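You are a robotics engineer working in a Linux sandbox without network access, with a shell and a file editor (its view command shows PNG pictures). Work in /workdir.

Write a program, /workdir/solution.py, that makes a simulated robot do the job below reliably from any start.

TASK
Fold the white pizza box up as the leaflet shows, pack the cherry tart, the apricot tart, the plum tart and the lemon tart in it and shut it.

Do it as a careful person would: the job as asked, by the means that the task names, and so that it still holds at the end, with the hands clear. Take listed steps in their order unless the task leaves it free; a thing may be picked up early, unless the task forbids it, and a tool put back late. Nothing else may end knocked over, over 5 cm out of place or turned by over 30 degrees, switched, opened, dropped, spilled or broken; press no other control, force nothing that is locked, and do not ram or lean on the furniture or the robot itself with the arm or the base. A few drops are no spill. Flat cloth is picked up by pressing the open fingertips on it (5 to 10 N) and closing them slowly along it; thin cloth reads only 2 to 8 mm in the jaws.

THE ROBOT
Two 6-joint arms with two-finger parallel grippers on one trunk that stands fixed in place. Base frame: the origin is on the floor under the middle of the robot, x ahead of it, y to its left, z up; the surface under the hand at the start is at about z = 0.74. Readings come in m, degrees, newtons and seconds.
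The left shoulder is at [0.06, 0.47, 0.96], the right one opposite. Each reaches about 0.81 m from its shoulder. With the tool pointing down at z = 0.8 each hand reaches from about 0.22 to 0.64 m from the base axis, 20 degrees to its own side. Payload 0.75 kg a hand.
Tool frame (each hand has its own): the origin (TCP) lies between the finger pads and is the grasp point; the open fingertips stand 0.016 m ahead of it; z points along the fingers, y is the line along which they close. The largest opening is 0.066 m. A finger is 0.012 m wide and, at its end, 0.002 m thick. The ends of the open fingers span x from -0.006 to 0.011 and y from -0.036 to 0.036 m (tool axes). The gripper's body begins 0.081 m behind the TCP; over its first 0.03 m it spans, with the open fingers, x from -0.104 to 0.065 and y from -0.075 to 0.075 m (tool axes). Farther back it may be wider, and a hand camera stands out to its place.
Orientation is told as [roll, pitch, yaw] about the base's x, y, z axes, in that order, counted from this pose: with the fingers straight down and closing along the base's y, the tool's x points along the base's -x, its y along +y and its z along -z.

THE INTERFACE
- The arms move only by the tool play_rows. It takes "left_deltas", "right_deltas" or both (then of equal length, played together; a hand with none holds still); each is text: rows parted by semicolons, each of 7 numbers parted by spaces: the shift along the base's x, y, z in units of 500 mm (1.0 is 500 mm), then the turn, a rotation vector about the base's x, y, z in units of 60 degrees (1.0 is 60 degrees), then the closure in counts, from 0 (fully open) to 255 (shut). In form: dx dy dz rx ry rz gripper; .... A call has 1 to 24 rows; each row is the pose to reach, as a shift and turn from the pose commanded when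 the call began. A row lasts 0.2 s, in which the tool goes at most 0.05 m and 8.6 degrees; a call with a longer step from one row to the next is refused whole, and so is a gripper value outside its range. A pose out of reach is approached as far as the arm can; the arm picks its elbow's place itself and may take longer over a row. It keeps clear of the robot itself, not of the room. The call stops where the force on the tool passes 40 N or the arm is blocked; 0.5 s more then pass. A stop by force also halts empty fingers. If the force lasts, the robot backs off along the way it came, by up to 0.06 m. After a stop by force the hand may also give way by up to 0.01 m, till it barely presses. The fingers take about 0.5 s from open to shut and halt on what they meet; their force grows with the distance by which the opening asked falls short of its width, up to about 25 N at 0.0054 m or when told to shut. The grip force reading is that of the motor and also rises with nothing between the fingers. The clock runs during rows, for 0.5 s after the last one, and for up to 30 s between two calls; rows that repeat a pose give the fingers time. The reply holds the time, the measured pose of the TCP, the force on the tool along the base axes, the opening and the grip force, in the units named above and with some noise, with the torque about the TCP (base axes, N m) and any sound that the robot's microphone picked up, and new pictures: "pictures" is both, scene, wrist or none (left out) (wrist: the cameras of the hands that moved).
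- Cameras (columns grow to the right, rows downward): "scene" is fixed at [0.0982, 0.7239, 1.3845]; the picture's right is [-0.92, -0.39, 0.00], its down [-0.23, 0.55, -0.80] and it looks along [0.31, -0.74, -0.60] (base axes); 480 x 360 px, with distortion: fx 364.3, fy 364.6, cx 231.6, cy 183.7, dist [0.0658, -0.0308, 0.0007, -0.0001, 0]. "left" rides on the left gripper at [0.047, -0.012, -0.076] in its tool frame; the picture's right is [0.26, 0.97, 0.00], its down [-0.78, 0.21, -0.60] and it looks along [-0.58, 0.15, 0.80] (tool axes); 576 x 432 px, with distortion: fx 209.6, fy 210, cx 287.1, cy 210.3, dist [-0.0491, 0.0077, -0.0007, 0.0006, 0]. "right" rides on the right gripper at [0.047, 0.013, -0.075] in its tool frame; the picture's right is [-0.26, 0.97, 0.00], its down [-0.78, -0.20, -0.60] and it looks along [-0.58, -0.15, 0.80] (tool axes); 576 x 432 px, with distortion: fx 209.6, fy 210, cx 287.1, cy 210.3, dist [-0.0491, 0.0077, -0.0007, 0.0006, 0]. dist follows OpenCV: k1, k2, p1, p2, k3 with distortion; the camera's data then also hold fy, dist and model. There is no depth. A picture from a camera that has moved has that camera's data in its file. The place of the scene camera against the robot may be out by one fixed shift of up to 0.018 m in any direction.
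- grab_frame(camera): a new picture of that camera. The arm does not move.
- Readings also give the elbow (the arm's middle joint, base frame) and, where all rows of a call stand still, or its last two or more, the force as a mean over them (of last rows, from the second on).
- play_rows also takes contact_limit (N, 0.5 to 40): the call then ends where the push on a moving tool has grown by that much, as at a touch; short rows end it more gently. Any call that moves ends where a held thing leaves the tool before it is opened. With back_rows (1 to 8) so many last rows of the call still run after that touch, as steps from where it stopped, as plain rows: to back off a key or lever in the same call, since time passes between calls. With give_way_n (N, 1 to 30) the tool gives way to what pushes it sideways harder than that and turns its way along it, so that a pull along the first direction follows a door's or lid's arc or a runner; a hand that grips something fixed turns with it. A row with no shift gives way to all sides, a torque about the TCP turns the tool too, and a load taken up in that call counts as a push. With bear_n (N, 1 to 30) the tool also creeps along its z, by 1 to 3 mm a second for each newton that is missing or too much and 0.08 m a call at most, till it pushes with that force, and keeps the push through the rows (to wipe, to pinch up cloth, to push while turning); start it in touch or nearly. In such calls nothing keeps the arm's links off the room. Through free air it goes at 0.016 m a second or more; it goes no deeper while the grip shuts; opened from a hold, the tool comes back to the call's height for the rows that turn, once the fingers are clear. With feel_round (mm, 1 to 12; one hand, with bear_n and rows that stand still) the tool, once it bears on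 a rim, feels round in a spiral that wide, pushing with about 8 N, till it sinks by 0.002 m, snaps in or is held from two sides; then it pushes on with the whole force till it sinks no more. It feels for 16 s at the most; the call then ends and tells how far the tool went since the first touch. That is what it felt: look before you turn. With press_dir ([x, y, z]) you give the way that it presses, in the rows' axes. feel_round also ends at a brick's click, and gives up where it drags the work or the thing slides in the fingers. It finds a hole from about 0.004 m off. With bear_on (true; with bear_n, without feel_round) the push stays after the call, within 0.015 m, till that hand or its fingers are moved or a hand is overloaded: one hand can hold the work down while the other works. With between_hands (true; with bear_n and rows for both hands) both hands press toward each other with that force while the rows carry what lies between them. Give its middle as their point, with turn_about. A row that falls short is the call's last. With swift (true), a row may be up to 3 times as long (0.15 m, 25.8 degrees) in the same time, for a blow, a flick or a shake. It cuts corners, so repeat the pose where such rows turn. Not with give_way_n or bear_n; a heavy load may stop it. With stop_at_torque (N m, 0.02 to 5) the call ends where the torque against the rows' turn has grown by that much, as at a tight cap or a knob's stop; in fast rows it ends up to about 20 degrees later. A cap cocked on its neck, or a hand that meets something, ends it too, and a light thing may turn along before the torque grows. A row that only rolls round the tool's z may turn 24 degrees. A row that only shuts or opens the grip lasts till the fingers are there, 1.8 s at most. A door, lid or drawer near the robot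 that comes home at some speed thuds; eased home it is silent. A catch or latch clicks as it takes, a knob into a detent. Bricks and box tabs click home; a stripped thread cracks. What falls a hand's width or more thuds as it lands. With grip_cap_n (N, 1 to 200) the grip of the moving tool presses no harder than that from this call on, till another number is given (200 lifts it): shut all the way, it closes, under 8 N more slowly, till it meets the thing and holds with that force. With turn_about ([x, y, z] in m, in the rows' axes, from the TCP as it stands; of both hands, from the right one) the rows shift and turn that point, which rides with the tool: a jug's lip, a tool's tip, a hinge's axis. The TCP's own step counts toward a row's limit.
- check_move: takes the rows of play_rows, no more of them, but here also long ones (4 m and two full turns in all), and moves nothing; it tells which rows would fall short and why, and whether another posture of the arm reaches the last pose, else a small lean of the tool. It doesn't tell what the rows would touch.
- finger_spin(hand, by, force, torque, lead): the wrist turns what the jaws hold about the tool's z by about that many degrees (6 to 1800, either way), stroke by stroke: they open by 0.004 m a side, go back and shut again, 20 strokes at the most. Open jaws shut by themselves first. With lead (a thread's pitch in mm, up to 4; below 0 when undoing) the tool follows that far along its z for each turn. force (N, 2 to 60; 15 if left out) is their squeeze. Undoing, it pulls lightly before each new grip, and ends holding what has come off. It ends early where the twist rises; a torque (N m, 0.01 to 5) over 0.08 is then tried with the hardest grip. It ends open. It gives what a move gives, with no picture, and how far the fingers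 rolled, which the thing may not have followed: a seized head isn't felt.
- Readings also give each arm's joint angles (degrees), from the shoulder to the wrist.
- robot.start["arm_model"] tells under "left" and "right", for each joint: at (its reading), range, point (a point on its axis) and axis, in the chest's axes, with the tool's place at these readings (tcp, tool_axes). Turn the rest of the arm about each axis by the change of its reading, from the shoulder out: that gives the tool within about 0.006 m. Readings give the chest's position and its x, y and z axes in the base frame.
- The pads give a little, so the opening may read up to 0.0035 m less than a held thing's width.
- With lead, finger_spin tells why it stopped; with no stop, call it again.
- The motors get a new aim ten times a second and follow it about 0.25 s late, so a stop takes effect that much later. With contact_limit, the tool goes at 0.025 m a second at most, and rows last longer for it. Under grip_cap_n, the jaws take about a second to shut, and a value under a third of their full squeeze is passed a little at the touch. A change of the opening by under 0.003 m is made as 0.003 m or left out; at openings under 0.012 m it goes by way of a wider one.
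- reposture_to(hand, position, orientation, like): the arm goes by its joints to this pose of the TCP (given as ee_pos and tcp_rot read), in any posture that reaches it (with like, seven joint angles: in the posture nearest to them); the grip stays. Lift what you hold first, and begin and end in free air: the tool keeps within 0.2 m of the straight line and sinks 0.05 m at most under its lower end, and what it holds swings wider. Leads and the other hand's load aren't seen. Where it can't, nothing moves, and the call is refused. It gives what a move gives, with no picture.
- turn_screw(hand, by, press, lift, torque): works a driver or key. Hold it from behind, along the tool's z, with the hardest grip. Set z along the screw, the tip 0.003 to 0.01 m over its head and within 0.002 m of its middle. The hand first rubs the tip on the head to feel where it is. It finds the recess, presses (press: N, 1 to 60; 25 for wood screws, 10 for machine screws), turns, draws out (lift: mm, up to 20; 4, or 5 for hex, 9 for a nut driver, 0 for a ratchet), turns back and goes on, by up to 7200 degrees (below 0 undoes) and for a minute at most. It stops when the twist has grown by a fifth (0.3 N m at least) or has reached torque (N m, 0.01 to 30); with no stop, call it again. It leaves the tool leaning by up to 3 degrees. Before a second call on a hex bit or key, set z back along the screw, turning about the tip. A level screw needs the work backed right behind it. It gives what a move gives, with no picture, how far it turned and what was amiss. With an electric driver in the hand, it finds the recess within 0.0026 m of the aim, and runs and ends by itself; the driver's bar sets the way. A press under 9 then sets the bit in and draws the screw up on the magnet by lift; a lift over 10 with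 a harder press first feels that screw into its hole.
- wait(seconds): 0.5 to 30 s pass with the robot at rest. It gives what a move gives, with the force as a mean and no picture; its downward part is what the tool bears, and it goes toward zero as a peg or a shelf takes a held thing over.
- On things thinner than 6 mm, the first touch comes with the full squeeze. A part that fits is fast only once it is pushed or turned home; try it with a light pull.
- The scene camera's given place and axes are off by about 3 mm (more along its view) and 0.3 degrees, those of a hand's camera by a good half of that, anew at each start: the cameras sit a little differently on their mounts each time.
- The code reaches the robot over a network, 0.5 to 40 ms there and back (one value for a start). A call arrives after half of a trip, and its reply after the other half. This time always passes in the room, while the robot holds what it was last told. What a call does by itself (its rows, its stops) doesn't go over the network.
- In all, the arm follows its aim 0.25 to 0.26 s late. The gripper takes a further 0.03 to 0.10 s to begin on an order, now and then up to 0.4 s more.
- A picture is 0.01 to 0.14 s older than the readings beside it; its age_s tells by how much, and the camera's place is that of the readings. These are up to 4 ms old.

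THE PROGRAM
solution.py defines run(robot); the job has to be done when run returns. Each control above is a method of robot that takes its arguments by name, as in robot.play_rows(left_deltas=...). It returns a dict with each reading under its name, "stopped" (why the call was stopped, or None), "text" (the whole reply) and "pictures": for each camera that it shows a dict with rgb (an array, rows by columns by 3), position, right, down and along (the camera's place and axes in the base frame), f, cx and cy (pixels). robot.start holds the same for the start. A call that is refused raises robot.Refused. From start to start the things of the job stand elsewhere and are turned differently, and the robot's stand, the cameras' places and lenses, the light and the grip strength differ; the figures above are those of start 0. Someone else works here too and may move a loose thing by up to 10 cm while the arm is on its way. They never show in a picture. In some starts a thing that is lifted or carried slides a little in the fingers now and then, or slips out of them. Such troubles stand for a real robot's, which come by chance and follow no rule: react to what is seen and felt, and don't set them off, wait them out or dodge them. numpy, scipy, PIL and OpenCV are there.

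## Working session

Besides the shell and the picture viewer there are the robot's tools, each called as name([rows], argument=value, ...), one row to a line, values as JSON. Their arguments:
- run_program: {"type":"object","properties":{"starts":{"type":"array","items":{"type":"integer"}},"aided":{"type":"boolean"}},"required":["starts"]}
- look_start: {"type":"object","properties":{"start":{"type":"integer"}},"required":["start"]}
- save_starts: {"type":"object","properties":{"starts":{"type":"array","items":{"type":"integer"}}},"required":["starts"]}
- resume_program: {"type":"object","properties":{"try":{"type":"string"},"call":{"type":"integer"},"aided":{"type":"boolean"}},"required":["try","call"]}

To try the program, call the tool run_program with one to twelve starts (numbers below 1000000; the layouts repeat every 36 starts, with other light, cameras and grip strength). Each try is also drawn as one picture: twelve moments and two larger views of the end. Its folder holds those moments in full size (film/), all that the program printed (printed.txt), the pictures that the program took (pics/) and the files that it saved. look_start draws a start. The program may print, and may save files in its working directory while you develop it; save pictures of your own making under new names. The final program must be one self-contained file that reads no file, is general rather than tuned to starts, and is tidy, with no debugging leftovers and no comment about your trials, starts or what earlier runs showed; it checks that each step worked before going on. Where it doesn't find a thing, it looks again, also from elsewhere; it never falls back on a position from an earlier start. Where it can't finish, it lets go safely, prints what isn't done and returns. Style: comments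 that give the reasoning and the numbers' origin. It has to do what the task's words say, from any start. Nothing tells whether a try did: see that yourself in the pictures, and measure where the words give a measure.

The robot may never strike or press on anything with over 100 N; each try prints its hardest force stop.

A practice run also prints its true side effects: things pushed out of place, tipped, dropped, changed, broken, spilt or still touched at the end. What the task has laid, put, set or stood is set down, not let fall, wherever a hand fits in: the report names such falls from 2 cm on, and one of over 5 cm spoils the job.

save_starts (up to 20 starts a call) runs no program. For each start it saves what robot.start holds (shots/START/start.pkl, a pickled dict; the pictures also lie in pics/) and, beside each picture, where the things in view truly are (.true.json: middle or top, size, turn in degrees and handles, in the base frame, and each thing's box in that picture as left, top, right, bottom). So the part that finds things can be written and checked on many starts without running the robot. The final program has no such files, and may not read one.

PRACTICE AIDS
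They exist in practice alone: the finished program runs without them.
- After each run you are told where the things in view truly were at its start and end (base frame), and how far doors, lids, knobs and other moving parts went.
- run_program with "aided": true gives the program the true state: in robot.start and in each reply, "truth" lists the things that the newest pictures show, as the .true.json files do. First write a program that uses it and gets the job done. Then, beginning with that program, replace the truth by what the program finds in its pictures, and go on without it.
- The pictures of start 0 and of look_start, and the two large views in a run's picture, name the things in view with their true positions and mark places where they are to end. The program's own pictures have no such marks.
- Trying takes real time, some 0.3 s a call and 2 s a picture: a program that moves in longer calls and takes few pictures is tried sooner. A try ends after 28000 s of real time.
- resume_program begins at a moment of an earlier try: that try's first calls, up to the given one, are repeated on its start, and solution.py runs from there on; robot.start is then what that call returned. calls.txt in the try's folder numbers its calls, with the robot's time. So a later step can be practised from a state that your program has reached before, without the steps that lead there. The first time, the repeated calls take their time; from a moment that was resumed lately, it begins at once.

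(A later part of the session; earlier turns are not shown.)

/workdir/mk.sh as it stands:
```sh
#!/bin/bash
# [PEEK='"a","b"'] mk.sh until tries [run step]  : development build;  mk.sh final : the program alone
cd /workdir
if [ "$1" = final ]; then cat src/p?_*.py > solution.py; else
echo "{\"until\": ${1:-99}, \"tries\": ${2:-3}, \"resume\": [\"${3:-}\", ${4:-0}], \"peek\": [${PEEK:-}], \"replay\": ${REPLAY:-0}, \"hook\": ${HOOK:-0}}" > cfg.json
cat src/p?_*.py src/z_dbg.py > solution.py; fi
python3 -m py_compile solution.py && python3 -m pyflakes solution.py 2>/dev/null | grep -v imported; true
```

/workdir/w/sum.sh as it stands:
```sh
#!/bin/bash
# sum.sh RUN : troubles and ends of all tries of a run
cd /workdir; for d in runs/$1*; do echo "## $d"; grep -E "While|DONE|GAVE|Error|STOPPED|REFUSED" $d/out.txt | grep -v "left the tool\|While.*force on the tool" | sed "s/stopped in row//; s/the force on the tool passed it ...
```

run_program(starts=[185,186,188,189,190,191,192,193,194,195,196,197], aided=true)

```text
start 185: the program ran to its end; ended at 1338 s after 760 calls; force stops 0; side effects: none; picture: runs/151_start185/film.png
truly, at the start (base frame, m): white pizza box middle [0.338, -0.009, 0.741], turned 35.0 degrees; cherry tart middle [0.242, 0.395, 0.751], turned -3.0 degrees; white pizza box inside top [0.337, -0.008, 0.743], turned 35.0 degrees; apricot tart middle [0.34, -0.297, 0.751], turned 53.0 degrees; plum tart middle [0.381, 0.446, 0.751], turned -166.0 degrees; lemon tart middle [0.545, -0.215, 0.751], turned -90.0 degrees; white pizza box right back ear middle [0.363, 0.156, 0.741], turned to 0.0 degrees (shut 90.0, open 0.0); white pizza box right lid wing middle [0.286, 0.247, 0.741], turned to 0.0 degrees (shut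 90.0, open 0.0); white pizza box right side middle [0.433, 0.058, 0.741], turned to 0.0 degrees (shut 90.0, open 0.0); white pizza box back wall middle [0.268, 0.089, 0.741], turned to -0.0 degrees (shut 90.0, open 0.0); white pizza box left front ear middle [0.315, -0.176, 0.741], turned to -0.0 degrees (shut 90.0, open 0.0); white pizza box front wall middle [0.409, -0.107, 0.741], turned to -0.0 degrees (shut 90.0, open 0.0); white pizza box lid middle [0.201, 0.183, 0.741], turned to -0.0 degrees (shut 90.0, open 0.0); white pizza box wall top middle [0.424, -0.13, 0.741], turned to -0.0 degrees (shut 90.0, open 0.0); white pizza box left side middle [0.244, -0.076, 0.741], turned to 0.0 degrees (shut 90.0, open 0.0); white pizza box inner wall middle [0.44, -0.152, 0.741], turned to 0.0 degrees (shut 90.0, open 0.0)
truly, at the end (base frame, m): white pizza box inside top [0.414, -0.04, 0.743], turned -3.0 degrees; white pizza box wall top middle [0.41, -0.135, 0.79], turned to 88.1 degrees (shut 90.0, open 0.0); white pizza box front wall middle [0.409, -0.138, 0.766], turned to 89.4 degrees (shut 90.0, open 0.0); white pizza box inner wall middle [0.41, -0.131, 0.766], turned to 91.1 degrees (shut 90.0, open 0.0); pizza box leaflet middle [0.721, 0.174, 0.873], turned -85.0 degrees
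truly, parts that move: white pizza box right back ear turns from 90 (shut) to 0 (open) degrees: 0 at the start, -6.8 to 168.7 on the way, 89.6 at the end; white pizza box right lid wing turns from 90 (shut) to 0 (open) degrees: 0 at the start, 0 to 160.9 on the way, 87.8 at the end; white pizza box right side turns from 90 (shut) to 0 (open) degrees: 0 at the start, 0 to 140 on the way, 89.6 at the end; white pizza box back wall turns from 90 (shut) to 0 (open) degrees: -0 at the start, -0.4 to 90.5 on the way, 87.5 at the end; white pizza box left front ear turns from 90 (shut) to 0 (open) degrees: -0 at the start, -12.4 to 149.7 on the way, 89.6 at the end; white pizza box front wall turns from 90 (shut) to 0 (open) degrees: -0 at the start, -0.2 to 90.3 on the way, 89.4 at the end; white pizza box lid turns from 90 (shut) to 0 (open) degrees: -0 at the start, -1.3 to 94.6 on the way, 94.6 at the end; white pizza box wall top turns from 90 (shut) to 0 (open) degrees: -0 at the start, -0.3 to 107.8 on the way, 88.1 at the end

start 186: the program ran to its end; ended at 1249 s after 713 calls; force stops 1, the hardest at 40 N; side effects: none; picture: runs/151_start186/film.png
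truly, at the start (base frame, m): white pizza box middle [0.36, -0.021, 0.741], turned 14.0 degrees; cherry tart middle [0.297, 0.38, 0.751], turned -155.0 degrees; white pizza box inside top [0.36, -0.019, 0.743], turned 14.0 degrees; apricot tart middle [0.497, -0.394, 0.751], turned -89.0 degrees; plum tart middle [0.618, 0.338, 0.751], turned 84.0 degrees; lemon tart middle [0.584, -0.266, 0.751], turned 89.0 degrees; white pizza box inner wall middle [0.401, -0.191, 0.741], turned to 0.0 degrees (shut 90.0, open 0.0); white pizza box wall top middle [0.395, -0.165, 0.741], turned to -0.0 degrees (shut 90.0, open 0.0); white pizza box front wall middle [0.388, -0.138, 0.741], turned to -0.0 degrees (shut 90.0, open 0.0); white pizza box left front ear middle [0.276, -0.167, 0.741], turned to -0.0 degrees (shut 90.0, open 0.0); white pizza box right front ear middle [0.501, -0.113, 0.741], turned to -0.0 degrees (shut 90.0, open 0.0); white pizza box back wall middle [0.332, 0.097, 0.741], turned to -0.0 degrees (shut 90.0, open 0.0); white pizza box left side middle [0.248, -0.048, 0.741], turned to 0.0 degrees (shut 90.0, open 0.0); white pizza box lid middle [0.305, 0.209, 0.741], turned to 0.0 degrees (shut 90.0, open 0.0); white pizza box right back ear middle [0.444, 0.123, 0.741], turned to 0.0 degrees (shut 90.0, open 0.0); white pizza box left back ear middle [0.22, 0.069, 0.741], turned to 0.0 degrees (shut 90.0, open 0.0)
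truly, at the end (base frame, m): white pizza box inside top [0.414, -0.037, 0.743], turned 0.0 degrees; white pizza box wall top middle [0.413, -0.133, 0.79], turned to 85.0 degrees (shut 90.0, open 0.0); white pizza box front wall middle [0.413, -0.136, 0.766], turned to 89.4 degrees (shut 90.0, open 0.0); white pizza box inner wall middle [0.413, -0.129, 0.766], turned to 94.3 degrees (shut 90.0, open 0.0)
truly, parts that move: white pizza box inner wall turns from 90 (shut) to 0 (open) degrees: 0 at the start, 0 to 108.4 on the way, 94.3 at the end; white pizza box wall top turns from 90 (shut) to 0 (open) degrees: -0 at the start, -0.1 to 106.6 on the way, 85 at the end; white pizza box front wall turns from 90 (shut) to 0 (open) degrees: -0 at the start, -0.2 to 89.9 on the way, 89.4 at the end; white pizza box left front ear turns from 90 (shut) to 0 (open) degrees: -0 at the start, -8.1 to 147.2 on the way, 89.6 at the end; white pizza box right front ear turns from 90 (shut) to 0 (open) degrees: -0 at the start, -6.6 to 146.2 on the way, 89.6 at the end; white pizza box back wall turns from 90 (shut) to 0 (open) degrees: -0 at the start, -0.4 to 90.5 on the way, 87.5 at the end; white pizza box left side turns from 90 (shut) to 0 (open) degrees: 0 at the start, 0 to 141.1 on the way, 89.6 at the end; white pizza box lid turns from 90 (shut) to 0 (open) degrees: 0 at the start, -1.4 to 94.6 on the way, 94.6 at the end

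start 188: the program ran to its end; ended at 1276 s after 737 calls; force stops 3, the hardest at 40 N; side effects: none; picture: runs/151_start188/film.png
truly, at the start (base frame, m): white pizza box middle [0.41, -0.125, 0.741], turned -2.0 degrees; cherry tart middle [0.361, 0.388, 0.751], turned -47.0 degrees; white pizza box inside top [0.41, -0.123, 0.743], turned -2.0 degrees; apricot tart middle [0.45, -0.415, 0.751], turned 57.0 degrees; plum tart middle [0.538, 0.393, 0.751], turned 169.0 degrees; lemon tart middle [0.56, -0.455, 0.751], turned -56.0 degrees; white pizza box front wall middle [0.405, -0.246, 0.741], turned to -0.0 degrees (shut 90.0, open 0.0); white pizza box wall top middle [0.404, -0.273, 0.741], turned to -0.0 degrees (shut 90.0, open 0.0); white pizza box left front ear middle [0.289, -0.243, 0.741], turned to -0.0 degrees (shut 90.0, open 0.0); white pizza box left lid wing middle [0.313, 0.118, 0.741], turned to 0.0 degrees (shut 90.0, open 0.0); white pizza box inner wall middle [0.403, -0.3, 0.741], turned to 0.0 degrees (shut 90.0, open 0.0); white pizza box left side middle [0.294, -0.121, 0.741], turned to 0.0 degrees (shut 90.0, open 0.0); white pizza box lid middle [0.418, 0.111, 0.741], turned to 0.0 degrees (shut 90.0, open 0.0); white pizza box left back ear middle [0.299, -0.001, 0.741], turned to 0.0 degrees (shut 90.0, open 0.0); white pizza box right front ear middle [0.52, -0.252, 0.741], turned to -0.0 degrees (shut 90.0, open 0.0); white pizza box back wall middle [0.414, -0.004, 0.741], turned to -0.0 degrees (shut 90.0, open 0.0)
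truly, at the end (base frame, m): white pizza box inside top [0.417, -0.046, 0.743], turned -4.0 degrees; white pizza box wall top middle [0.411, -0.141, 0.79], turned to 84.1 degrees (shut 90.0, open 0.0); white pizza box front wall middle [0.411, -0.145, 0.766], turned to 89.4 degrees (shut 90.0, open 0.0); white pizza box inner wall middle [0.411, -0.138, 0.767], turned to 95.1 degrees (shut 90.0, open 0.0)
truly, parts that move: white pizza box front wall turns from 90 (shut) to 0 (open) degrees: -0 at the start, -0.2 to 90.4 on the way, 89.4 at the end; white pizza box wall top turns from 90 (shut) to 0 (open) degrees: -0 at the start, -0.3 to 106.9 on the way, 84.1 at the end; white pizza box left front ear turns from 90 (shut) to 0 (open) degrees: -0 at the start, -8.2 to 150.9 on the way, 89.6 at the end; white pizza box left lid wing turns from 90 (shut) to 0 (open) degrees: 0 at the start, 0 to 157.8 on the way, 87.8 at the end; white pizza box inner wall turns from 90 (shut) to 0 (open) degrees: 0 at the start, 0 to 108.7 on the way, 95.1 at the end; white pizza box left side turns from 90 (shut) to 0 (open) degrees: 0 at the start, 0 to 140.7 on the way, 89.5 at the end; white pizza box lid turns from 90 (shut) to 0 (open) degrees: 0 at the start, -1.4 to 94.2 on the way, 94.2 at the end; white pizza box left back ear turns from 90 (shut) to 0 (open) degrees: 0 at the start, -8.3 to 165 on the way, 89.5 at the end

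start 189: the program ran to its end; ended at 1455 s after 838 calls; force stops 0; side effects: none; picture: runs/151_start189/film.png
truly, at the start (base frame, m): white pizza box middle [0.467, -0.075, 0.741], turned 30.0 degrees; cherry tart middle [0.284, 0.322, 0.751], turned -102.0 degrees; white pizza box inside top [0.466, -0.074, 0.743], turned 30.0 degrees; apricot tart middle [0.272, -0.454, 0.751], turned -13.0 degrees; plum tart middle [0.498, 0.282, 0.751], turned 88.0 degrees; lemon tart middle [0.567, -0.411, 0.751], turned -80.0 degrees; white pizza box lid middle [0.347, 0.129, 0.741], turned to 0.0 degrees (shut 90.0, open 0.0); white pizza box right lid wing middle [0.437, 0.185, 0.741], turned to 0.0 degrees (shut 90.0, open 0.0); white pizza box back wall middle [0.406, 0.029, 0.741], turned to -0.0 degrees (shut 90.0, open 0.0); white pizza box right back ear middle [0.505, 0.087, 0.741], turned to 0.0 degrees (shut 90.0, open 0.0); white pizza box left lid wing middle [0.254, 0.078, 0.741], turned to 0.0 degrees (shut 90.0, open 0.0); white pizza box lid flap middle [0.291, 0.224, 0.741], turned to 0.0 degrees (shut 90.0, open 0.0); white pizza box left back ear middle [0.306, -0.03, 0.741], turned to 0.0 degrees (shut 90.0, open 0.0); white pizza box right side middle [0.566, -0.017, 0.741], turned to 0.0 degrees (shut 90.0, open 0.0); white pizza box left front ear middle [0.429, -0.239, 0.741], turned to -0.0 degrees (shut 90.0, open 0.0); white pizza box left side middle [0.367, -0.134, 0.741], turned to 0.0 degrees (shut 90.0, open 0.0)
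truly, at the end (base frame, m): white pizza box inside top [0.421, -0.036, 0.743], turned -4.0 degrees; white pizza box wall top middle [0.414, -0.131, 0.79], turned to 86.9 degrees (shut 90.0, open 0.0); white pizza box front wall middle [0.414, -0.135, 0.766], turned to 89.4 degrees (shut 90.0, open 0.0); white pizza box inner wall middle [0.414, -0.127, 0.766], turned to 92.4 degrees (shut 90.0, open 0.0)
truly, parts that move: white pizza box lid turns from 90 (shut) to 0 (open) degrees: 0 at the start, -1.3 to 94.3 on the way, 94.3 at the end; white pizza box right lid wing turns from 90 (shut) to 0 (open) degrees: 0 at the start, 0 to 162.5 on the way, 88 at the end; white pizza box back wall turns from 90 (shut) to 0 (open) degrees: -0 at the start, -0.3 to 90.5 on the way, 87.8 at the end; white pizza box right back ear turns from 90 (shut) to 0 (open) degrees: 0 at the start, -6.9 to 169.3 on the way, 89.4 at the end; white pizza box left lid wing turns from 90 (shut) to 0 (open) degrees: 0 at the start, 0 to 157.7 on the way, 87.8 at the end; white pizza box lid flap turns from 90 (shut) to 0 (open) degrees: 0 at the start, 0 to 108.3 on the way, 85.3 at the end; white pizza box left back ear turns from 90 (shut) to 0 (open) degrees: 0 at the start, -7.1 to 162.7 on the way, 89.4 at the end; white pizza box right side turns from 90 (shut) to 0 (open) degrees: 0 at the start, 0 to 139.9 on the way, 89.5 at the end

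start 190: the program ran to its end; ended at 1168 s after 686 calls; force stops 0; side effects: none; picture: runs/151_start190/film.png
truly, at the start (base frame, m): white pizza box middle [0.432, -0.053, 0.741], turned 10.0 degrees; cherry tart middle [0.443, 0.393, 0.751], turned 131.0 degrees; white pizza box inside top [0.432, -0.051, 0.743], turned 10.0 degrees; apricot tart middle [0.433, -0.47, 0.751], turned 135.0 degrees; plum tart middle [0.68, 0.244, 0.751], turned -71.0 degrees; lemon tart middle [0.567, -0.39, 0.751], turned -132.0 degrees; white pizza box left front ear middle [0.34, -0.194, 0.741], turned to -0.0 degrees (shut 90.0, open 0.0); white pizza box inner wall middle [0.463, -0.225, 0.741], turned to 0.0 degrees (shut 90.0, open 0.0); white pizza box wall top middle [0.458, -0.199, 0.741], turned to -0.0 degrees (shut 90.0, open 0.0); white pizza box left lid wing middle [0.286, 0.164, 0.741], turned to 0.0 degrees (shut 90.0, open 0.0); white pizza box front wall middle [0.454, -0.172, 0.741], turned to -0.0 degrees (shut 90.0, open 0.0); white pizza box lid middle [0.39, 0.18, 0.741], turned to 0.0 degrees (shut 90.0, open 0.0); white pizza box left back ear middle [0.297, 0.045, 0.741], turned to 0.0 degrees (shut 90.0, open 0.0); white pizza box back wall middle [0.411, 0.066, 0.741], turned to -0.0 degrees (shut 90.0, open 0.0); white pizza box left side middle [0.318, -0.073, 0.741], turned to 0.0 degrees (shut 90.0, open 0.0); white pizza box lid flap middle [0.371, 0.289, 0.741], turned to 0.0 degrees (shut 90.0, open 0.0)
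truly, at the end (base frame, m): white pizza box inside top [0.412, -0.031, 0.743], turned -2.0 degrees; white pizza box wall top middle [0.409, -0.126, 0.79], turned to 84.8 degrees (shut 90.0, open 0.0); white pizza box front wall middle [0.409, -0.129, 0.766], turned to 89.4 degrees (shut 90.0, open 0.0); white pizza box inner wall middle [0.409, -0.122, 0.767], turned to 94.4 degrees (shut 90.0, open 0.0); white pizza box back wall middle [0.414, 0.065, 0.766], turned to 87.5 degrees (shut 90.0, open 0.0)
truly, parts that move: white pizza box left front ear turns from 90 (shut) to 0 (open) degrees: -0 at the start, -9.1 to 147.2 on the way, 89.6 at the end; white pizza box inner wall turns from 90 (shut) to 0 (open) degrees: 0 at the start, 0 to 108.9 on the way, 94.4 at the end; white pizza box wall top turns from 90 (shut) to 0 (open) degrees: -0 at the start, -0.5 to 105.2 on the way, 84.8 at the end; white pizza box left lid wing turns from 90 (shut) to 0 (open) degrees: 0 at the start, 0 to 157.5 on the way, 87.8 at the end; white pizza box front wall turns from 90 (shut) to 0 (open) degrees: -0 at the start, -0.2 to 90.5 on the way, 89.4 at the end; white pizza box lid turns from 90 (shut) to 0 (open) degrees: 0 at the start, -1.3 to 94.6 on the way, 94.6 at the end; white pizza box left back ear turns from 90 (shut) to 0 (open) degrees: 0 at the start, -9.2 to 165 on the way, 89.4 at the end; white pizza box back wall turns from 90 (shut) to 0 (open) degrees: -0 at the start, -0.3 to 90.5 on the way, 87.5 at the end

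start 191: the program ran to its end; ended at 1461 s after 820 calls; force stops 1, the hardest at 40 N; side effects: none; picture: runs/151_start191/film.png
truly, at the start (base frame, m): white pizza box middle [0.327, -0.037, 0.741], turned 29.0 degrees; cherry tart middle [0.229, 0.396, 0.751], turned 72.0 degrees; white pizza box inside top [0.326, -0.035, 0.743], turned 29.0 degrees; apricot tart middle [0.435, -0.352, 0.751], turned -98.0 degrees; plum tart middle [0.385, 0.301, 0.751], turned -84.0 degrees; lemon tart middle [0.341, -0.356, 0.751], turned 24.0 degrees; white pizza box front wall middle [0.386, -0.143, 0.741], turned to -0.0 degrees (shut 90.0, open 0.0); white pizza box wall top middle [0.399, -0.166, 0.741], turned to -0.0 degrees (shut 90.0, open 0.0); white pizza box left front ear middle [0.286, -0.2, 0.741], turned to -0.0 degrees (shut 90.0, open 0.0); white pizza box inner wall middle [0.412, -0.19, 0.741], turned to 0.0 degrees (shut 90.0, open 0.0); white pizza box left side middle [0.226, -0.093, 0.741], turned to 0.0 degrees (shut 90.0, open 0.0); white pizza box right back ear middle [0.37, 0.124, 0.741], turned to 0.0 degrees (shut 90.0, open 0.0); white pizza box right lid wing middle [0.304, 0.224, 0.741], turned to 0.0 degrees (shut 90.0, open 0.0); white pizza box back wall middle [0.269, 0.069, 0.741], turned to -0.0 degrees (shut 90.0, open 0.0); white pizza box right front ear middle [0.488, -0.088, 0.741], turned to -0.0 degrees (shut 90.0, open 0.0); white pizza box lid middle [0.213, 0.17, 0.741], turned to -0.0 degrees (shut 90.0, open 0.0)
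truly, at the end (base frame, m): white pizza box inside top [0.426, -0.043, 0.743], turned -3.0 degrees; white pizza box wall top middle [0.421, -0.138, 0.79], turned to 88.4 degrees (shut 90.0, open 0.0); white pizza box front wall middle [0.42, -0.141, 0.766], turned to 89.4 degrees (shut 90.0, open 0.0); white pizza box inner wall middle [0.421, -0.134, 0.766], turned to 90.8 degrees (shut 90.0, open 0.0)
truly, parts that move: white pizza box front wall turns from 90 (shut) to 0 (open) degrees: -0 at the start, -0.2 to 90.5 on the way, 89.4 at the end; white pizza box wall top turns from 90 (shut) to 0 (open) degrees: -0 at the start, -0.2 to 106.3 on the way, 88.4 at the end; white pizza box left front ear turns from 90 (shut) to 0 (open) degrees: -0 at the start, -9 to 147.8 on the way, 89.6 at the end; white pizza box inner wall turns from 90 (shut) to 0 (open) degrees: 0 at the start, 0 to 109 on the way, 90.8 at the end; white pizza box left side turns from 90 (shut) to 0 (open) degrees: 0 at the start, 0 to 141.6 on the way, 89.6 at the end; white pizza box right back ear turns from 90 (shut) to 0 (open) degrees: 0 at the start, -8.2 to 169 on the way, 89.5 at the end; white pizza box right lid wing turns from 90 (shut) to 0 (open) degrees: 0 at the start, 0 to 161.9 on the way, 87.8 at the end; white pizza box back wall turns from 90 (shut) to 0 (open) degrees: -0 at the start, -0.4 to 90.5 on the way, 87.5 at the end

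start 192: the program ran to its end; ended at 1309 s after 767 calls; force stops 0; side effects: none; picture: runs/151_start192/film.png
truly, at the start (base frame, m): white pizza box middle [0.41, -0.096, 0.741], turned -6.0 degrees; cherry tart middle [0.405, 0.335, 0.751], turned 80.0 degrees; white pizza box inside top [0.41, -0.094, 0.743], turned -6.0 degrees; apricot tart middle [0.291, -0.424, 0.751], turned -165.0 degrees; plum tart middle [0.596, 0.324, 0.751], turned -14.0 degrees; lemon tart middle [0.373, -0.407, 0.751], turned 12.0 degrees; white pizza box front wall middle [0.397, -0.216, 0.741], turned to -0.0 degrees (shut 90.0, open 0.0); white pizza box wall top middle [0.395, -0.243, 0.741], turned to -0.0 degrees (shut 90.0, open 0.0); white pizza box inner wall middle [0.392, -0.27, 0.741], turned to 0.0 degrees (shut 90.0, open 0.0); white pizza box left front ear middle [0.282, -0.206, 0.741], turned to -0.0 degrees (shut 90.0, open 0.0); white pizza box left side middle [0.295, -0.084, 0.741], turned to 0.0 degrees (shut 90.0, open 0.0); white pizza box right front ear middle [0.512, -0.23, 0.741], turned to -0.0 degrees (shut 90.0, open 0.0); white pizza box left lid wing middle [0.33, 0.153, 0.741], turned to 0.0 degrees (shut 90.0, open 0.0); white pizza box left back ear middle [0.308, 0.036, 0.741], turned to 0.0 degrees (shut 90.0, open 0.0); white pizza box lid middle [0.435, 0.139, 0.741], turned to 0.0 degrees (shut 90.0, open 0.0); white pizza box back wall middle [0.423, 0.024, 0.741], turned to -0.0 degrees (shut 90.0, open 0.0)
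truly, at the end (base frame, m): white pizza box inside top [0.424, -0.041, 0.743], turned -2.0 degrees; white pizza box wall top middle [0.42, -0.136, 0.79], turned to 84.2 degrees (shut 90.0, open 0.0); white pizza box front wall middle [0.42, -0.139, 0.766], turned to 89.4 degrees (shut 90.0, open 0.0); white pizza box inner wall middle [0.42, -0.132, 0.767], turned to 94.9 degrees (shut 90.0, open 0.0)
truly, parts that move: white pizza box front wall turns from 90 (shut) to 0 (open) degrees: -0 at the start, -0.2 to 91.3 on the way, 89.4 at the end; white pizza box wall top turns from 90 (shut) to 0 (open) degrees: -0 at the start, -0.5 to 105.2 on the way, 84.2 at the end; white pizza box inner wall turns from 90 (shut) to 0 (open) degrees: 0 at the start, 0 to 108.4 on the way, 94.9 at the end; white pizza box left front ear turns from 90 (shut) to 0 (open) degrees: -0 at the start, -8.7 to 146.6 on the way, 89.6 at the end; white pizza box left side turns from 90 (shut) to 0 (open) degrees: 0 at the start, 0 to 141.4 on the way, 89.6 at the end; white pizza box right front ear turns from 90 (shut) to 0 (open) degrees: -0 at the start, -7.4 to 147.3 on the way, 89.6 at the end; white pizza box left lid wing turns from 90 (shut) to 0 (open) degrees: 0 at the start, 0 to 159.8 on the way, 89.1 at the end; white pizza box left back ear turns from 90 (shut) to 0 (open) degrees: 0 at the start, -8.9 to 163.8 on the way, 89.6 at the end

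start 193: the program ran to its end; ended at 1410 s after 814 calls; force stops 1, the hardest at 40 N; side effects: none; picture: runs/151_start193/film.png
truly, at the start (base frame, m): white pizza box middle [0.478, -0.02, 0.741], turned 18.0 degrees; cherry tart middle [0.337, 0.39, 0.751], turned 130.0 degrees; white pizza box inside top [0.477, -0.018, 0.743], turned 18.0 degrees; apricot tart middle [0.343, -0.406, 0.751], turned 6.0 degrees; plum tart middle [0.517, 0.395, 0.751], turned -109.0 degrees; lemon tart middle [0.419, -0.315, 0.751], turned -156.0 degrees; white pizza box left side middle [0.367, -0.055, 0.741], turned to 0.0 degrees (shut 90.0, open 0.0); white pizza box left front ear middle [0.405, -0.171, 0.741], turned to -0.0 degrees (shut 90.0, open 0.0); white pizza box left back ear middle [0.331, 0.06, 0.741], turned to 0.0 degrees (shut 90.0, open 0.0); white pizza box left lid wing middle [0.304, 0.177, 0.741], turned to 0.0 degrees (shut 90.0, open 0.0); white pizza box front wall middle [0.514, -0.135, 0.741], turned to -0.0 degrees (shut 90.0, open 0.0); white pizza box wall top middle [0.522, -0.161, 0.741], turned to -0.0 degrees (shut 90.0, open 0.0); white pizza box back wall middle [0.441, 0.096, 0.741], turned to -0.0 degrees (shut 90.0, open 0.0); white pizza box lid middle [0.406, 0.206, 0.741], turned to 0.0 degrees (shut 90.0, open 0.0); white pizza box inner wall middle [0.531, -0.187, 0.741], turned to 0.0 degrees (shut 90.0, open 0.0); white pizza box lid flap middle [0.373, 0.311, 0.741], turned to 0.0 degrees (shut 90.0, open 0.0)
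truly, at the end (base frame, m): white pizza box wall top middle [0.402, -0.121, 0.79], turned to 82.6 degrees (shut 90.0, open 0.0); white pizza box front wall middle [0.402, -0.124, 0.766], turned to 89.4 degrees (shut 90.0, open 0.0); white pizza box inner wall middle [0.402, -0.117, 0.767], turned to 96.5 degrees (shut 90.0, open 0.0); white pizza box back wall middle [0.422, 0.069, 0.766], turned to 87.5 degrees (shut 90.0, open 0.0)
truly, parts that move: white pizza box left side turns from 90 (shut) to 0 (open) degrees: 0 at the start, 0 to 141.8 on the way, 89.6 at the end; white pizza box left front ear turns from 90 (shut) to 0 (open) degrees: -0 at the start, -11.6 to 150.8 on the way, 89.6 at the end; white pizza box left back ear turns from 90 (shut) to 0 (open) degrees: 0 at the start, -11.7 to 167.9 on the way, 89.6 at the end; white pizza box left lid wing turns from 90 (shut) to 0 (open) degrees: 0 at the start, 0 to 157.7 on the way, 87.8 at the end; white pizza box front wall turns from 90 (shut) to 0 (open) degrees: -0 at the start, -0.2 to 91.1 on the way, 89.4 at the end; white pizza box wall top turns from 90 (shut) to 0 (open) degrees: -0 at the start, -0.5 to 107 on the way, 82.6 at the end; white pizza box back wall turns from 90 (shut) to 0 (open) degrees: -0 at the start, -4.4 to 90.5 on the way, 87.5 at the end; white pizza box lid turns from 90 (shut) to 0 (open) degrees: 0 at the start, -1.3 to 94.6 on the way, 94.6 at the end

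start 194: the program ran to its end; ended at 1401 s after 828 calls; force stops 0; side effects: none; picture: runs/151_start194/film.png
truly, at the start (base frame, m): white pizza box middle [0.38, -0.098, 0.741], turned 9.0 degrees; cherry tart middle [0.341, 0.334, 0.751], turned -112.0 degrees; white pizza box inside top [0.38, -0.096, 0.743], turned 9.0 degrees; apricot tart middle [0.334, -0.409, 0.751], turned 45.0 degrees; plum tart middle [0.495, 0.304, 0.751], turned -120.0 degrees; lemon tart middle [0.455, -0.398, 0.751], turned -22.0 degrees; white pizza box lid middle [0.343, 0.135, 0.741], turned to 0.0 degrees (shut 90.0, open 0.0); white pizza box back wall middle [0.361, 0.021, 0.741], turned to -0.0 degrees (shut 90.0, open 0.0); white pizza box left lid wing middle [0.238, 0.122, 0.741], turned to 0.0 degrees (shut 90.0, open 0.0); white pizza box left back ear middle [0.247, 0.003, 0.741], turned to 0.0 degrees (shut 90.0, open 0.0); white pizza box right lid wing middle [0.447, 0.155, 0.741], turned to 0.0 degrees (shut 90.0, open 0.0); white pizza box right back ear middle [0.475, 0.039, 0.741], turned to 0.0 degrees (shut 90.0, open 0.0); white pizza box lid flap middle [0.325, 0.245, 0.741], turned to 0.0 degrees (shut 90.0, open 0.0); white pizza box left side middle [0.266, -0.116, 0.741], turned to 0.0 degrees (shut 90.0, open 0.0); white pizza box right side middle [0.494, -0.08, 0.741], turned to 0.0 degrees (shut 90.0, open 0.0); white pizza box left front ear middle [0.285, -0.237, 0.741], turned to -0.0 degrees (shut 90.0, open 0.0)
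truly, at the end (base frame, m): white pizza box inside top [0.411, -0.035, 0.743], turned -2.0 degrees; white pizza box wall top middle [0.407, -0.13, 0.79], turned to 86.2 degrees (shut 90.0, open 0.0); white pizza box front wall middle [0.407, -0.134, 0.766], turned to 89.4 degrees (shut 90.0, open 0.0); white pizza box inner wall middle [0.407, -0.127, 0.766], turned to 92.9 degrees (shut 90.0, open 0.0); white pizza box back wall middle [0.415, 0.061, 0.766], turned to 87.5 degrees (shut 90.0, open 0.0)
truly, parts that move: white pizza box lid turns from 90 (shut) to 0 (open) degrees: 0 at the start, -1.3 to 94.5 on the way, 94.5 at the end; white pizza box back wall turns from 90 (shut) to 0 (open) degrees: -0 at the start, -0.9 to 90.5 on the way, 87.5 at the end; white pizza box left lid wing turns from 90 (shut) to 0 (open) degrees: 0 at the start, 0 to 159.2 on the way, 89.1 at the end; white pizza box left back ear turns from 90 (shut) to 0 (open) degrees: 0 at the start, -9.1 to 165.3 on the way, 89.6 at the end; white pizza box right lid wing turns from 90 (shut) to 0 (open) degrees: 0 at the start, 0 to 160.6 on the way, 87.8 at the end; white pizza box right back ear turns from 90 (shut) to 0 (open) degrees: 0 at the start, -8.1 to 169.1 on the way, 89.5 at the end; white pizza box lid flap turns from 90 (shut) to 0 (open) degrees: 0 at the start, 0 to 105.5 on the way, 85.2 at the end; white pizza box left side turns from 90 (shut) to 0 (open) degrees: 0 at the start, 0 to 141.4 on the way, 89.6 at the end

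start 195: the program ran to its end; ended at 1324 s after 758 calls; force stops 0; side effects: none; picture: runs/151_start195/film.png
truly, at the start (base frame, m): white pizza box middle [0.462, 0.102, 0.741], turned 8.0 degrees; cherry tart middle [0.431, 0.541, 0.751], turned -93.0 degrees; white pizza box inside top [0.462, 0.104, 0.743], turned 8.0 degrees; apricot tart middle [0.498, -0.236, 0.751], turned -40.0 degrees; plum tart middle [0.614, 0.501, 0.751], turned 6.0 degrees; lemon tart middle [0.607, -0.351, 0.751], turned 52.0 degrees; white pizza box lid middle [0.43, 0.336, 0.741], turned to 0.0 degrees (shut 90.0, open 0.0); white pizza box left front ear middle [0.364, -0.035, 0.741], turned to -0.0 degrees (shut 90.0, open 0.0); white pizza box back wall middle [0.446, 0.222, 0.741], turned to -0.0 degrees (shut 90.0, open 0.0); white pizza box left lid wing middle [0.325, 0.325, 0.741], turned to 0.0 degrees (shut 90.0, open 0.0); white pizza box left back ear middle [0.331, 0.205, 0.741], turned to 0.0 degrees (shut 90.0, open 0.0); white pizza box inner wall middle [0.486, -0.071, 0.741], turned to 0.0 degrees (shut 90.0, open 0.0); white pizza box wall top middle [0.482, -0.045, 0.741], turned to -0.0 degrees (shut 90.0, open 0.0); white pizza box right lid wing middle [0.534, 0.354, 0.741], turned to 0.0 degrees (shut 90.0, open 0.0); white pizza box front wall middle [0.479, -0.018, 0.741], turned to -0.0 degrees (shut 90.0, open 0.0); white pizza box lid flap middle [0.415, 0.446, 0.741], turned to 0.0 degrees (shut 90.0, open 0.0)
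truly, at the end (base frame, m): white pizza box inside top [0.41, -0.039, 0.743], turned -7.0 degrees; white pizza box wall top middle [0.399, -0.134, 0.79], turned to 88.5 degrees (shut 90.0, open 0.0); white pizza box front wall middle [0.398, -0.137, 0.766], turned to 89.4 degrees (shut 90.0, open 0.0); white pizza box inner wall middle [0.399, -0.13, 0.766], turned to 91.1 degrees (shut 90.0, open 0.0); white pizza box back wall middle [0.422, 0.056, 0.766], turned to 87.5 degrees (shut 90.0, open 0.0); white pizza box left back ear middle [0.358, 0.06, 0.766], turned to 89.6 degrees (shut 90.0, open 0.0)
truly, parts that move: white pizza box lid turns from 90 (shut) to 0 (open) degrees: 0 at the start, -1.3 to 94.6 on the way, 94.6 at the end; white pizza box left front ear turns from 90 (shut) to 0 (open) degrees: -0 at the start, -7.6 to 150 on the way, 89.6 at the end; white pizza box back wall turns from 90 (shut) to 0 (open) degrees: -0 at the start, -0.5 to 90.5 on the way, 87.5 at the end; white pizza box left lid wing turns from 90 (shut) to 0 (open) degrees: 0 at the start, 0 to 159.9 on the way, 87.8 at the end; white pizza box left back ear turns from 90 (shut) to 0 (open) degrees: 0 at the start, -7.6 to 167.3 on the way, 89.6 at the end; white pizza box inner wall turns from 90 (shut) to 0 (open) degrees: 0 at the start, -0.1 to 104.6 on the way, 91.1 at the end; white pizza box wall top turns from 90 (shut) to 0 (open) degrees: -0 at the start, -0.2 to 108.3 on the way, 88.5 at the end; white pizza box right lid wing turns from 90 (shut) to 0 (open) degrees: 0 at the start, 0 to 158.6 on the way, 87.8 at the end

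start 196: the program ran to its end; ended at 1214 s after 693 calls; force stops 0; side effects: none; picture: runs/151_start196/film.png
truly, at the start (base frame, m): white pizza box middle [0.331, -0.021, 0.741], turned 5.0 degrees; cherry tart middle [0.284, 0.434, 0.751], turned 54.0 degrees; white pizza box inside top [0.331, -0.019, 0.743], turned 5.0 degrees; apricot tart middle [0.412, -0.323, 0.751], turned 23.0 degrees; plum tart middle [0.503, 0.345, 0.751], turned 16.0 degrees; lemon tart middle [0.311, -0.349, 0.751], turned 172.0 degrees; white pizza box wall top middle [0.344, -0.169, 0.741], turned to -0.0 degrees (shut 90.0, open 0.0); white pizza box inner wall middle [0.347, -0.195, 0.741], turned to 0.0 degrees (shut 90.0, open 0.0); white pizza box front wall middle [0.342, -0.141, 0.741], turned to -0.0 degrees (shut 90.0, open 0.0); white pizza box right front ear middle [0.457, -0.133, 0.741], turned to -0.0 degrees (shut 90.0, open 0.0); white pizza box lid middle [0.311, 0.214, 0.741], turned to 0.0 degrees (shut 90.0, open 0.0); white pizza box left front ear middle [0.227, -0.153, 0.741], turned to -0.0 degrees (shut 90.0, open 0.0); white pizza box back wall middle [0.321, 0.099, 0.741], turned to -0.0 degrees (shut 90.0, open 0.0); white pizza box right side middle [0.447, -0.011, 0.741], turned to 0.0 degrees (shut 90.0, open 0.0); white pizza box left lid wing middle [0.205, 0.208, 0.741], turned to 0.0 degrees (shut 90.0, open 0.0); white pizza box right lid wing middle [0.416, 0.227, 0.741], turned to 0.0 degrees (shut 90.0, open 0.0)
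truly, at the end (base frame, m): white pizza box inside top [0.409, -0.047, 0.743], turned -4.0 degrees; white pizza box wall top middle [0.402, -0.142, 0.79], turned to 84.2 degrees (shut 90.0, open 0.0); white pizza box front wall middle [0.402, -0.145, 0.766], turned to 89.4 degrees (shut 90.0, open 0.0); white pizza box inner wall middle [0.403, -0.138, 0.767], turned to 94.9 degrees (shut 90.0, open 0.0)
truly, parts that move: white pizza box wall top turns from 90 (shut) to 0 (open) degrees: -0 at the start, -0.5 to 108.3 on the way, 84.2 at the end; white pizza box inner wall turns from 90 (shut) to 0 (open) degrees: 0 at the start, 0 to 108.5 on the way, 94.9 at the end; white pizza box front wall turns from 90 (shut) to 0 (open) degrees: -0 at the start, -0.2 to 89.9 on the way, 89.4 at the end; white pizza box right front ear turns from 90 (shut) to 0 (open) degrees: -0 at the start, -9.1 to 150.3 on the way, 89.6 at the end; white pizza box lid turns from 90 (shut) to 0 (open) degrees: 0 at the start, -1.4 to 94.6 on the way, 94.6 at the end; white pizza box left front ear turns from 90 (shut) to 0 (open) degrees: -0 at the start, -9.2 to 146.5 on the way, 89.6 at the end; white pizza box back wall turns from 90 (shut) to 0 (open) degrees: -0 at the start, -0.8 to 90.5 on the way, 87.5 at the end; white pizza box right side turns from 90 (shut) to 0 (open) degrees: 0 at the start, 0 to 141.2 on the way, 89.6 at the end

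start 197: the program ran to its end; ended at 1359 s after 821 calls; force stops 1, the hardest at 40 N; side effects: none; picture: runs/151_start197/film.png
truly, at the start (base frame, m): white pizza box middle [0.372, -0.104, 0.741], turned -12.0 degrees; cherry tart middle [0.541, 0.301, 0.751], turned 111.0 degrees; white pizza box inside top [0.372, -0.103, 0.743], turned -12.0 degrees; apricot tart middle [0.298, -0.385, 0.751], turned 17.0 degrees; plum tart middle [0.218, 0.31, 0.751], turned 177.0 degrees; lemon tart middle [0.55, -0.266, 0.751], turned 175.0 degrees; white pizza box left back ear middle [0.285, 0.037, 0.741], turned to 0.0 degrees (shut 90.0, open 0.0); white pizza box front wall middle [0.346, -0.223, 0.741], turned to -0.0 degrees (shut 90.0, open 0.0); white pizza box wall top middle [0.341, -0.249, 0.741], turned to -0.0 degrees (shut 90.0, open 0.0); white pizza box left lid wing middle [0.319, 0.152, 0.741], turned to 0.0 degrees (shut 90.0, open 0.0); white pizza box inner wall middle [0.335, -0.276, 0.741], turned to 0.0 degrees (shut 90.0, open 0.0); white pizza box right front ear middle [0.459, -0.248, 0.741], turned to -0.0 degrees (shut 90.0, open 0.0); white pizza box left front ear middle [0.233, -0.2, 0.741], turned to -0.0 degrees (shut 90.0, open 0.0); white pizza box back wall middle [0.397, 0.014, 0.741], turned to -0.0 degrees (shut 90.0, open 0.0); white pizza box lid middle [0.422, 0.127, 0.741], turned to 0.0 degrees (shut 90.0, open 0.0); white pizza box right side middle [0.485, -0.129, 0.741], turned to 0.0 degrees (shut 90.0, open 0.0)
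truly, at the end (base frame, m): white pizza box inside top [0.416, -0.037, 0.743], turned -2.0 degrees; white pizza box wall top middle [0.412, -0.132, 0.79], turned to 85.0 degrees (shut 90.0, open 0.0); white pizza box front wall middle [0.412, -0.135, 0.766], turned to 89.4 degrees (shut 90.0, open 0.0); white pizza box inner wall middle [0.413, -0.128, 0.766], turned to 94.2 degrees (shut 90.0, open 0.0)
truly, parts that move: white pizza box left back ear turns from 90 (shut) to 0 (open) degrees: 0 at the start, -8.1 to 164.2 on the way, 89.4 at the end; white pizza box front wall turns from 90 (shut) to 0 (open) degrees: -0 at the start, -0.2 to 90 on the way, 89.4 at the end; white pizza box wall top turns from 90 (shut) to 0 (open) degrees: -0 at the start, -0.3 to 107.8 on the way, 85 at the end; white pizza box left lid wing turns from 90 (shut) to 0 (open) degrees: 0 at the start, 0 to 158 on the way, 87.8 at the end; white pizza box inner wall turns from 90 (shut) to 0 (open) degrees: 0 at the start, 0 to 109.1 on the way, 94.2 at the end; white pizza box right front ear turns from 90 (shut) to 0 (open) degrees: -0 at the start, -7.6 to 149.4 on the way, 89.6 at the end; white pizza box left front ear turns from 90 (shut) to 0 (open) degrees: -0 at the start, -8 to 147.2 on the way, 89.6 at the end; white pizza box back wall turns from 90 (shut) to 0 (open) degrees: -0 at the start, -0.3 to 90.5 on the way, 87.6 at the end
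```

```bash
cd /workdir && bash w/sum.sh 151 10
```

```text
## runs/151_start185
      1 While placing the blank: the lemon tart has been moved.
      1 DONE 756 pics 162 real 1310 {'front': 89, 'top': 88, 'inner': 91, 'back': 88, 'lid': 95, 'flap': 85, 
## runs/151_start186
      1 434 STOPPED ['bite', 'dbg_move']  4 (left hand): F 40 N 
      1 DONE 709 pics 151 real 1233 {'front': 89, 'top': 85, 'inner': 94, 'back': 88, 'lid': 95, 'flap': 85, 
## runs/151_start188
      1 443 STOPPED ['bite', 'dbg_move']  4 (left hand): F 40 N 
      1 512 STOPPED ['bite', 'dbg_move']  4 (left hand): F 40 N 
      1 529 STOPPED ['bite', 'dbg_move']  4 (left hand): F 40 N 
      1 DONE 733 pics 156 real 1235 {'front': 89, 'top': 84, 'inner': 95, 'back': 88, 'lid': 94, 'flap': 85, 
## runs/151_start189
      1 While raising the sides: the box has slid from its station.
      1 DONE 834 pics 195 real 1387 {'front': 89, 'top': 87, 'inner': 92, 'back': 88, 'lid': 94, 'flap': 85, 
## runs/151_start190
      1 DONE 682 pics 155 real 1128 {'front': 89, 'top': 85, 'inner': 94, 'back': 88, 'lid': 95, 'flap': 85, 
## runs/151_start191
      1 602 STOPPED ['fold_over', 'dbg_move']  4 (left hand): F 40 N 
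      1 DONE 816 pics 171 real 1349 {'front': 89, 'top': 88, 'inner': 91, 'back': 88, 'lid': 94, 'flap': 85, 
## runs/151_start192
      1 While folding the lid's wings: the box has slid from its station.
      1 DONE 763 pics 171 real 1234 {'front': 89, 'top': 84, 'inner': 95, 'back': 88, 'lid': 95, 'flap': 85, 
## runs/151_start193
      1 259 STOPPED ['swing_ear', 'dbg_move']  11 (left hand): F 40 N 
      1 DONE 810 pics 182 real 1391 {'front': 89, 'top': 83, 'inner': 96, 'back': 88, 'lid': 95, 'flap': 85, 
## runs/151_start194
      2 While folding the lid's wings: the box has slid from its station.
      1 DONE 824 pics 188 real 1350 {'front': 89, 'top': 86, 'inner': 93, 'back': 88, 'lid': 94, 'flap': 85, 
## runs/151_start195
      1 DONE 754 pics 171 real 1284 {'front': 89, 'top': 88, 'inner': 91, 'back': 88, 'lid': 95, 'flap': 85, 
## runs/151_start196
      1 DONE 689 pics 147 real 1180 {'front': 89, 'top': 84, 'inner': 95, 'back': 88, 'lid': 95, 'flap': 85, 
## runs/151_start197
      1 641 STOPPED ['stand_up', 'dbg_move']  9 (left hand): F 40 N 
      1 DONE 817 pics 189 real 1299 {'front': 89, 'top': 85, 'inner': 94, 'back': 88, 'lid': 94, 'flap': 85, 
```

```bash
cd /workdir && ./mk.sh final && cmp solution.py src_f149/solution_final.py && echo identical && wc -l solution.py && grep -n "truth\|open(\|pickle\|imwrite" solution.py | head
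```

```text
identical
2232 solution.py
```

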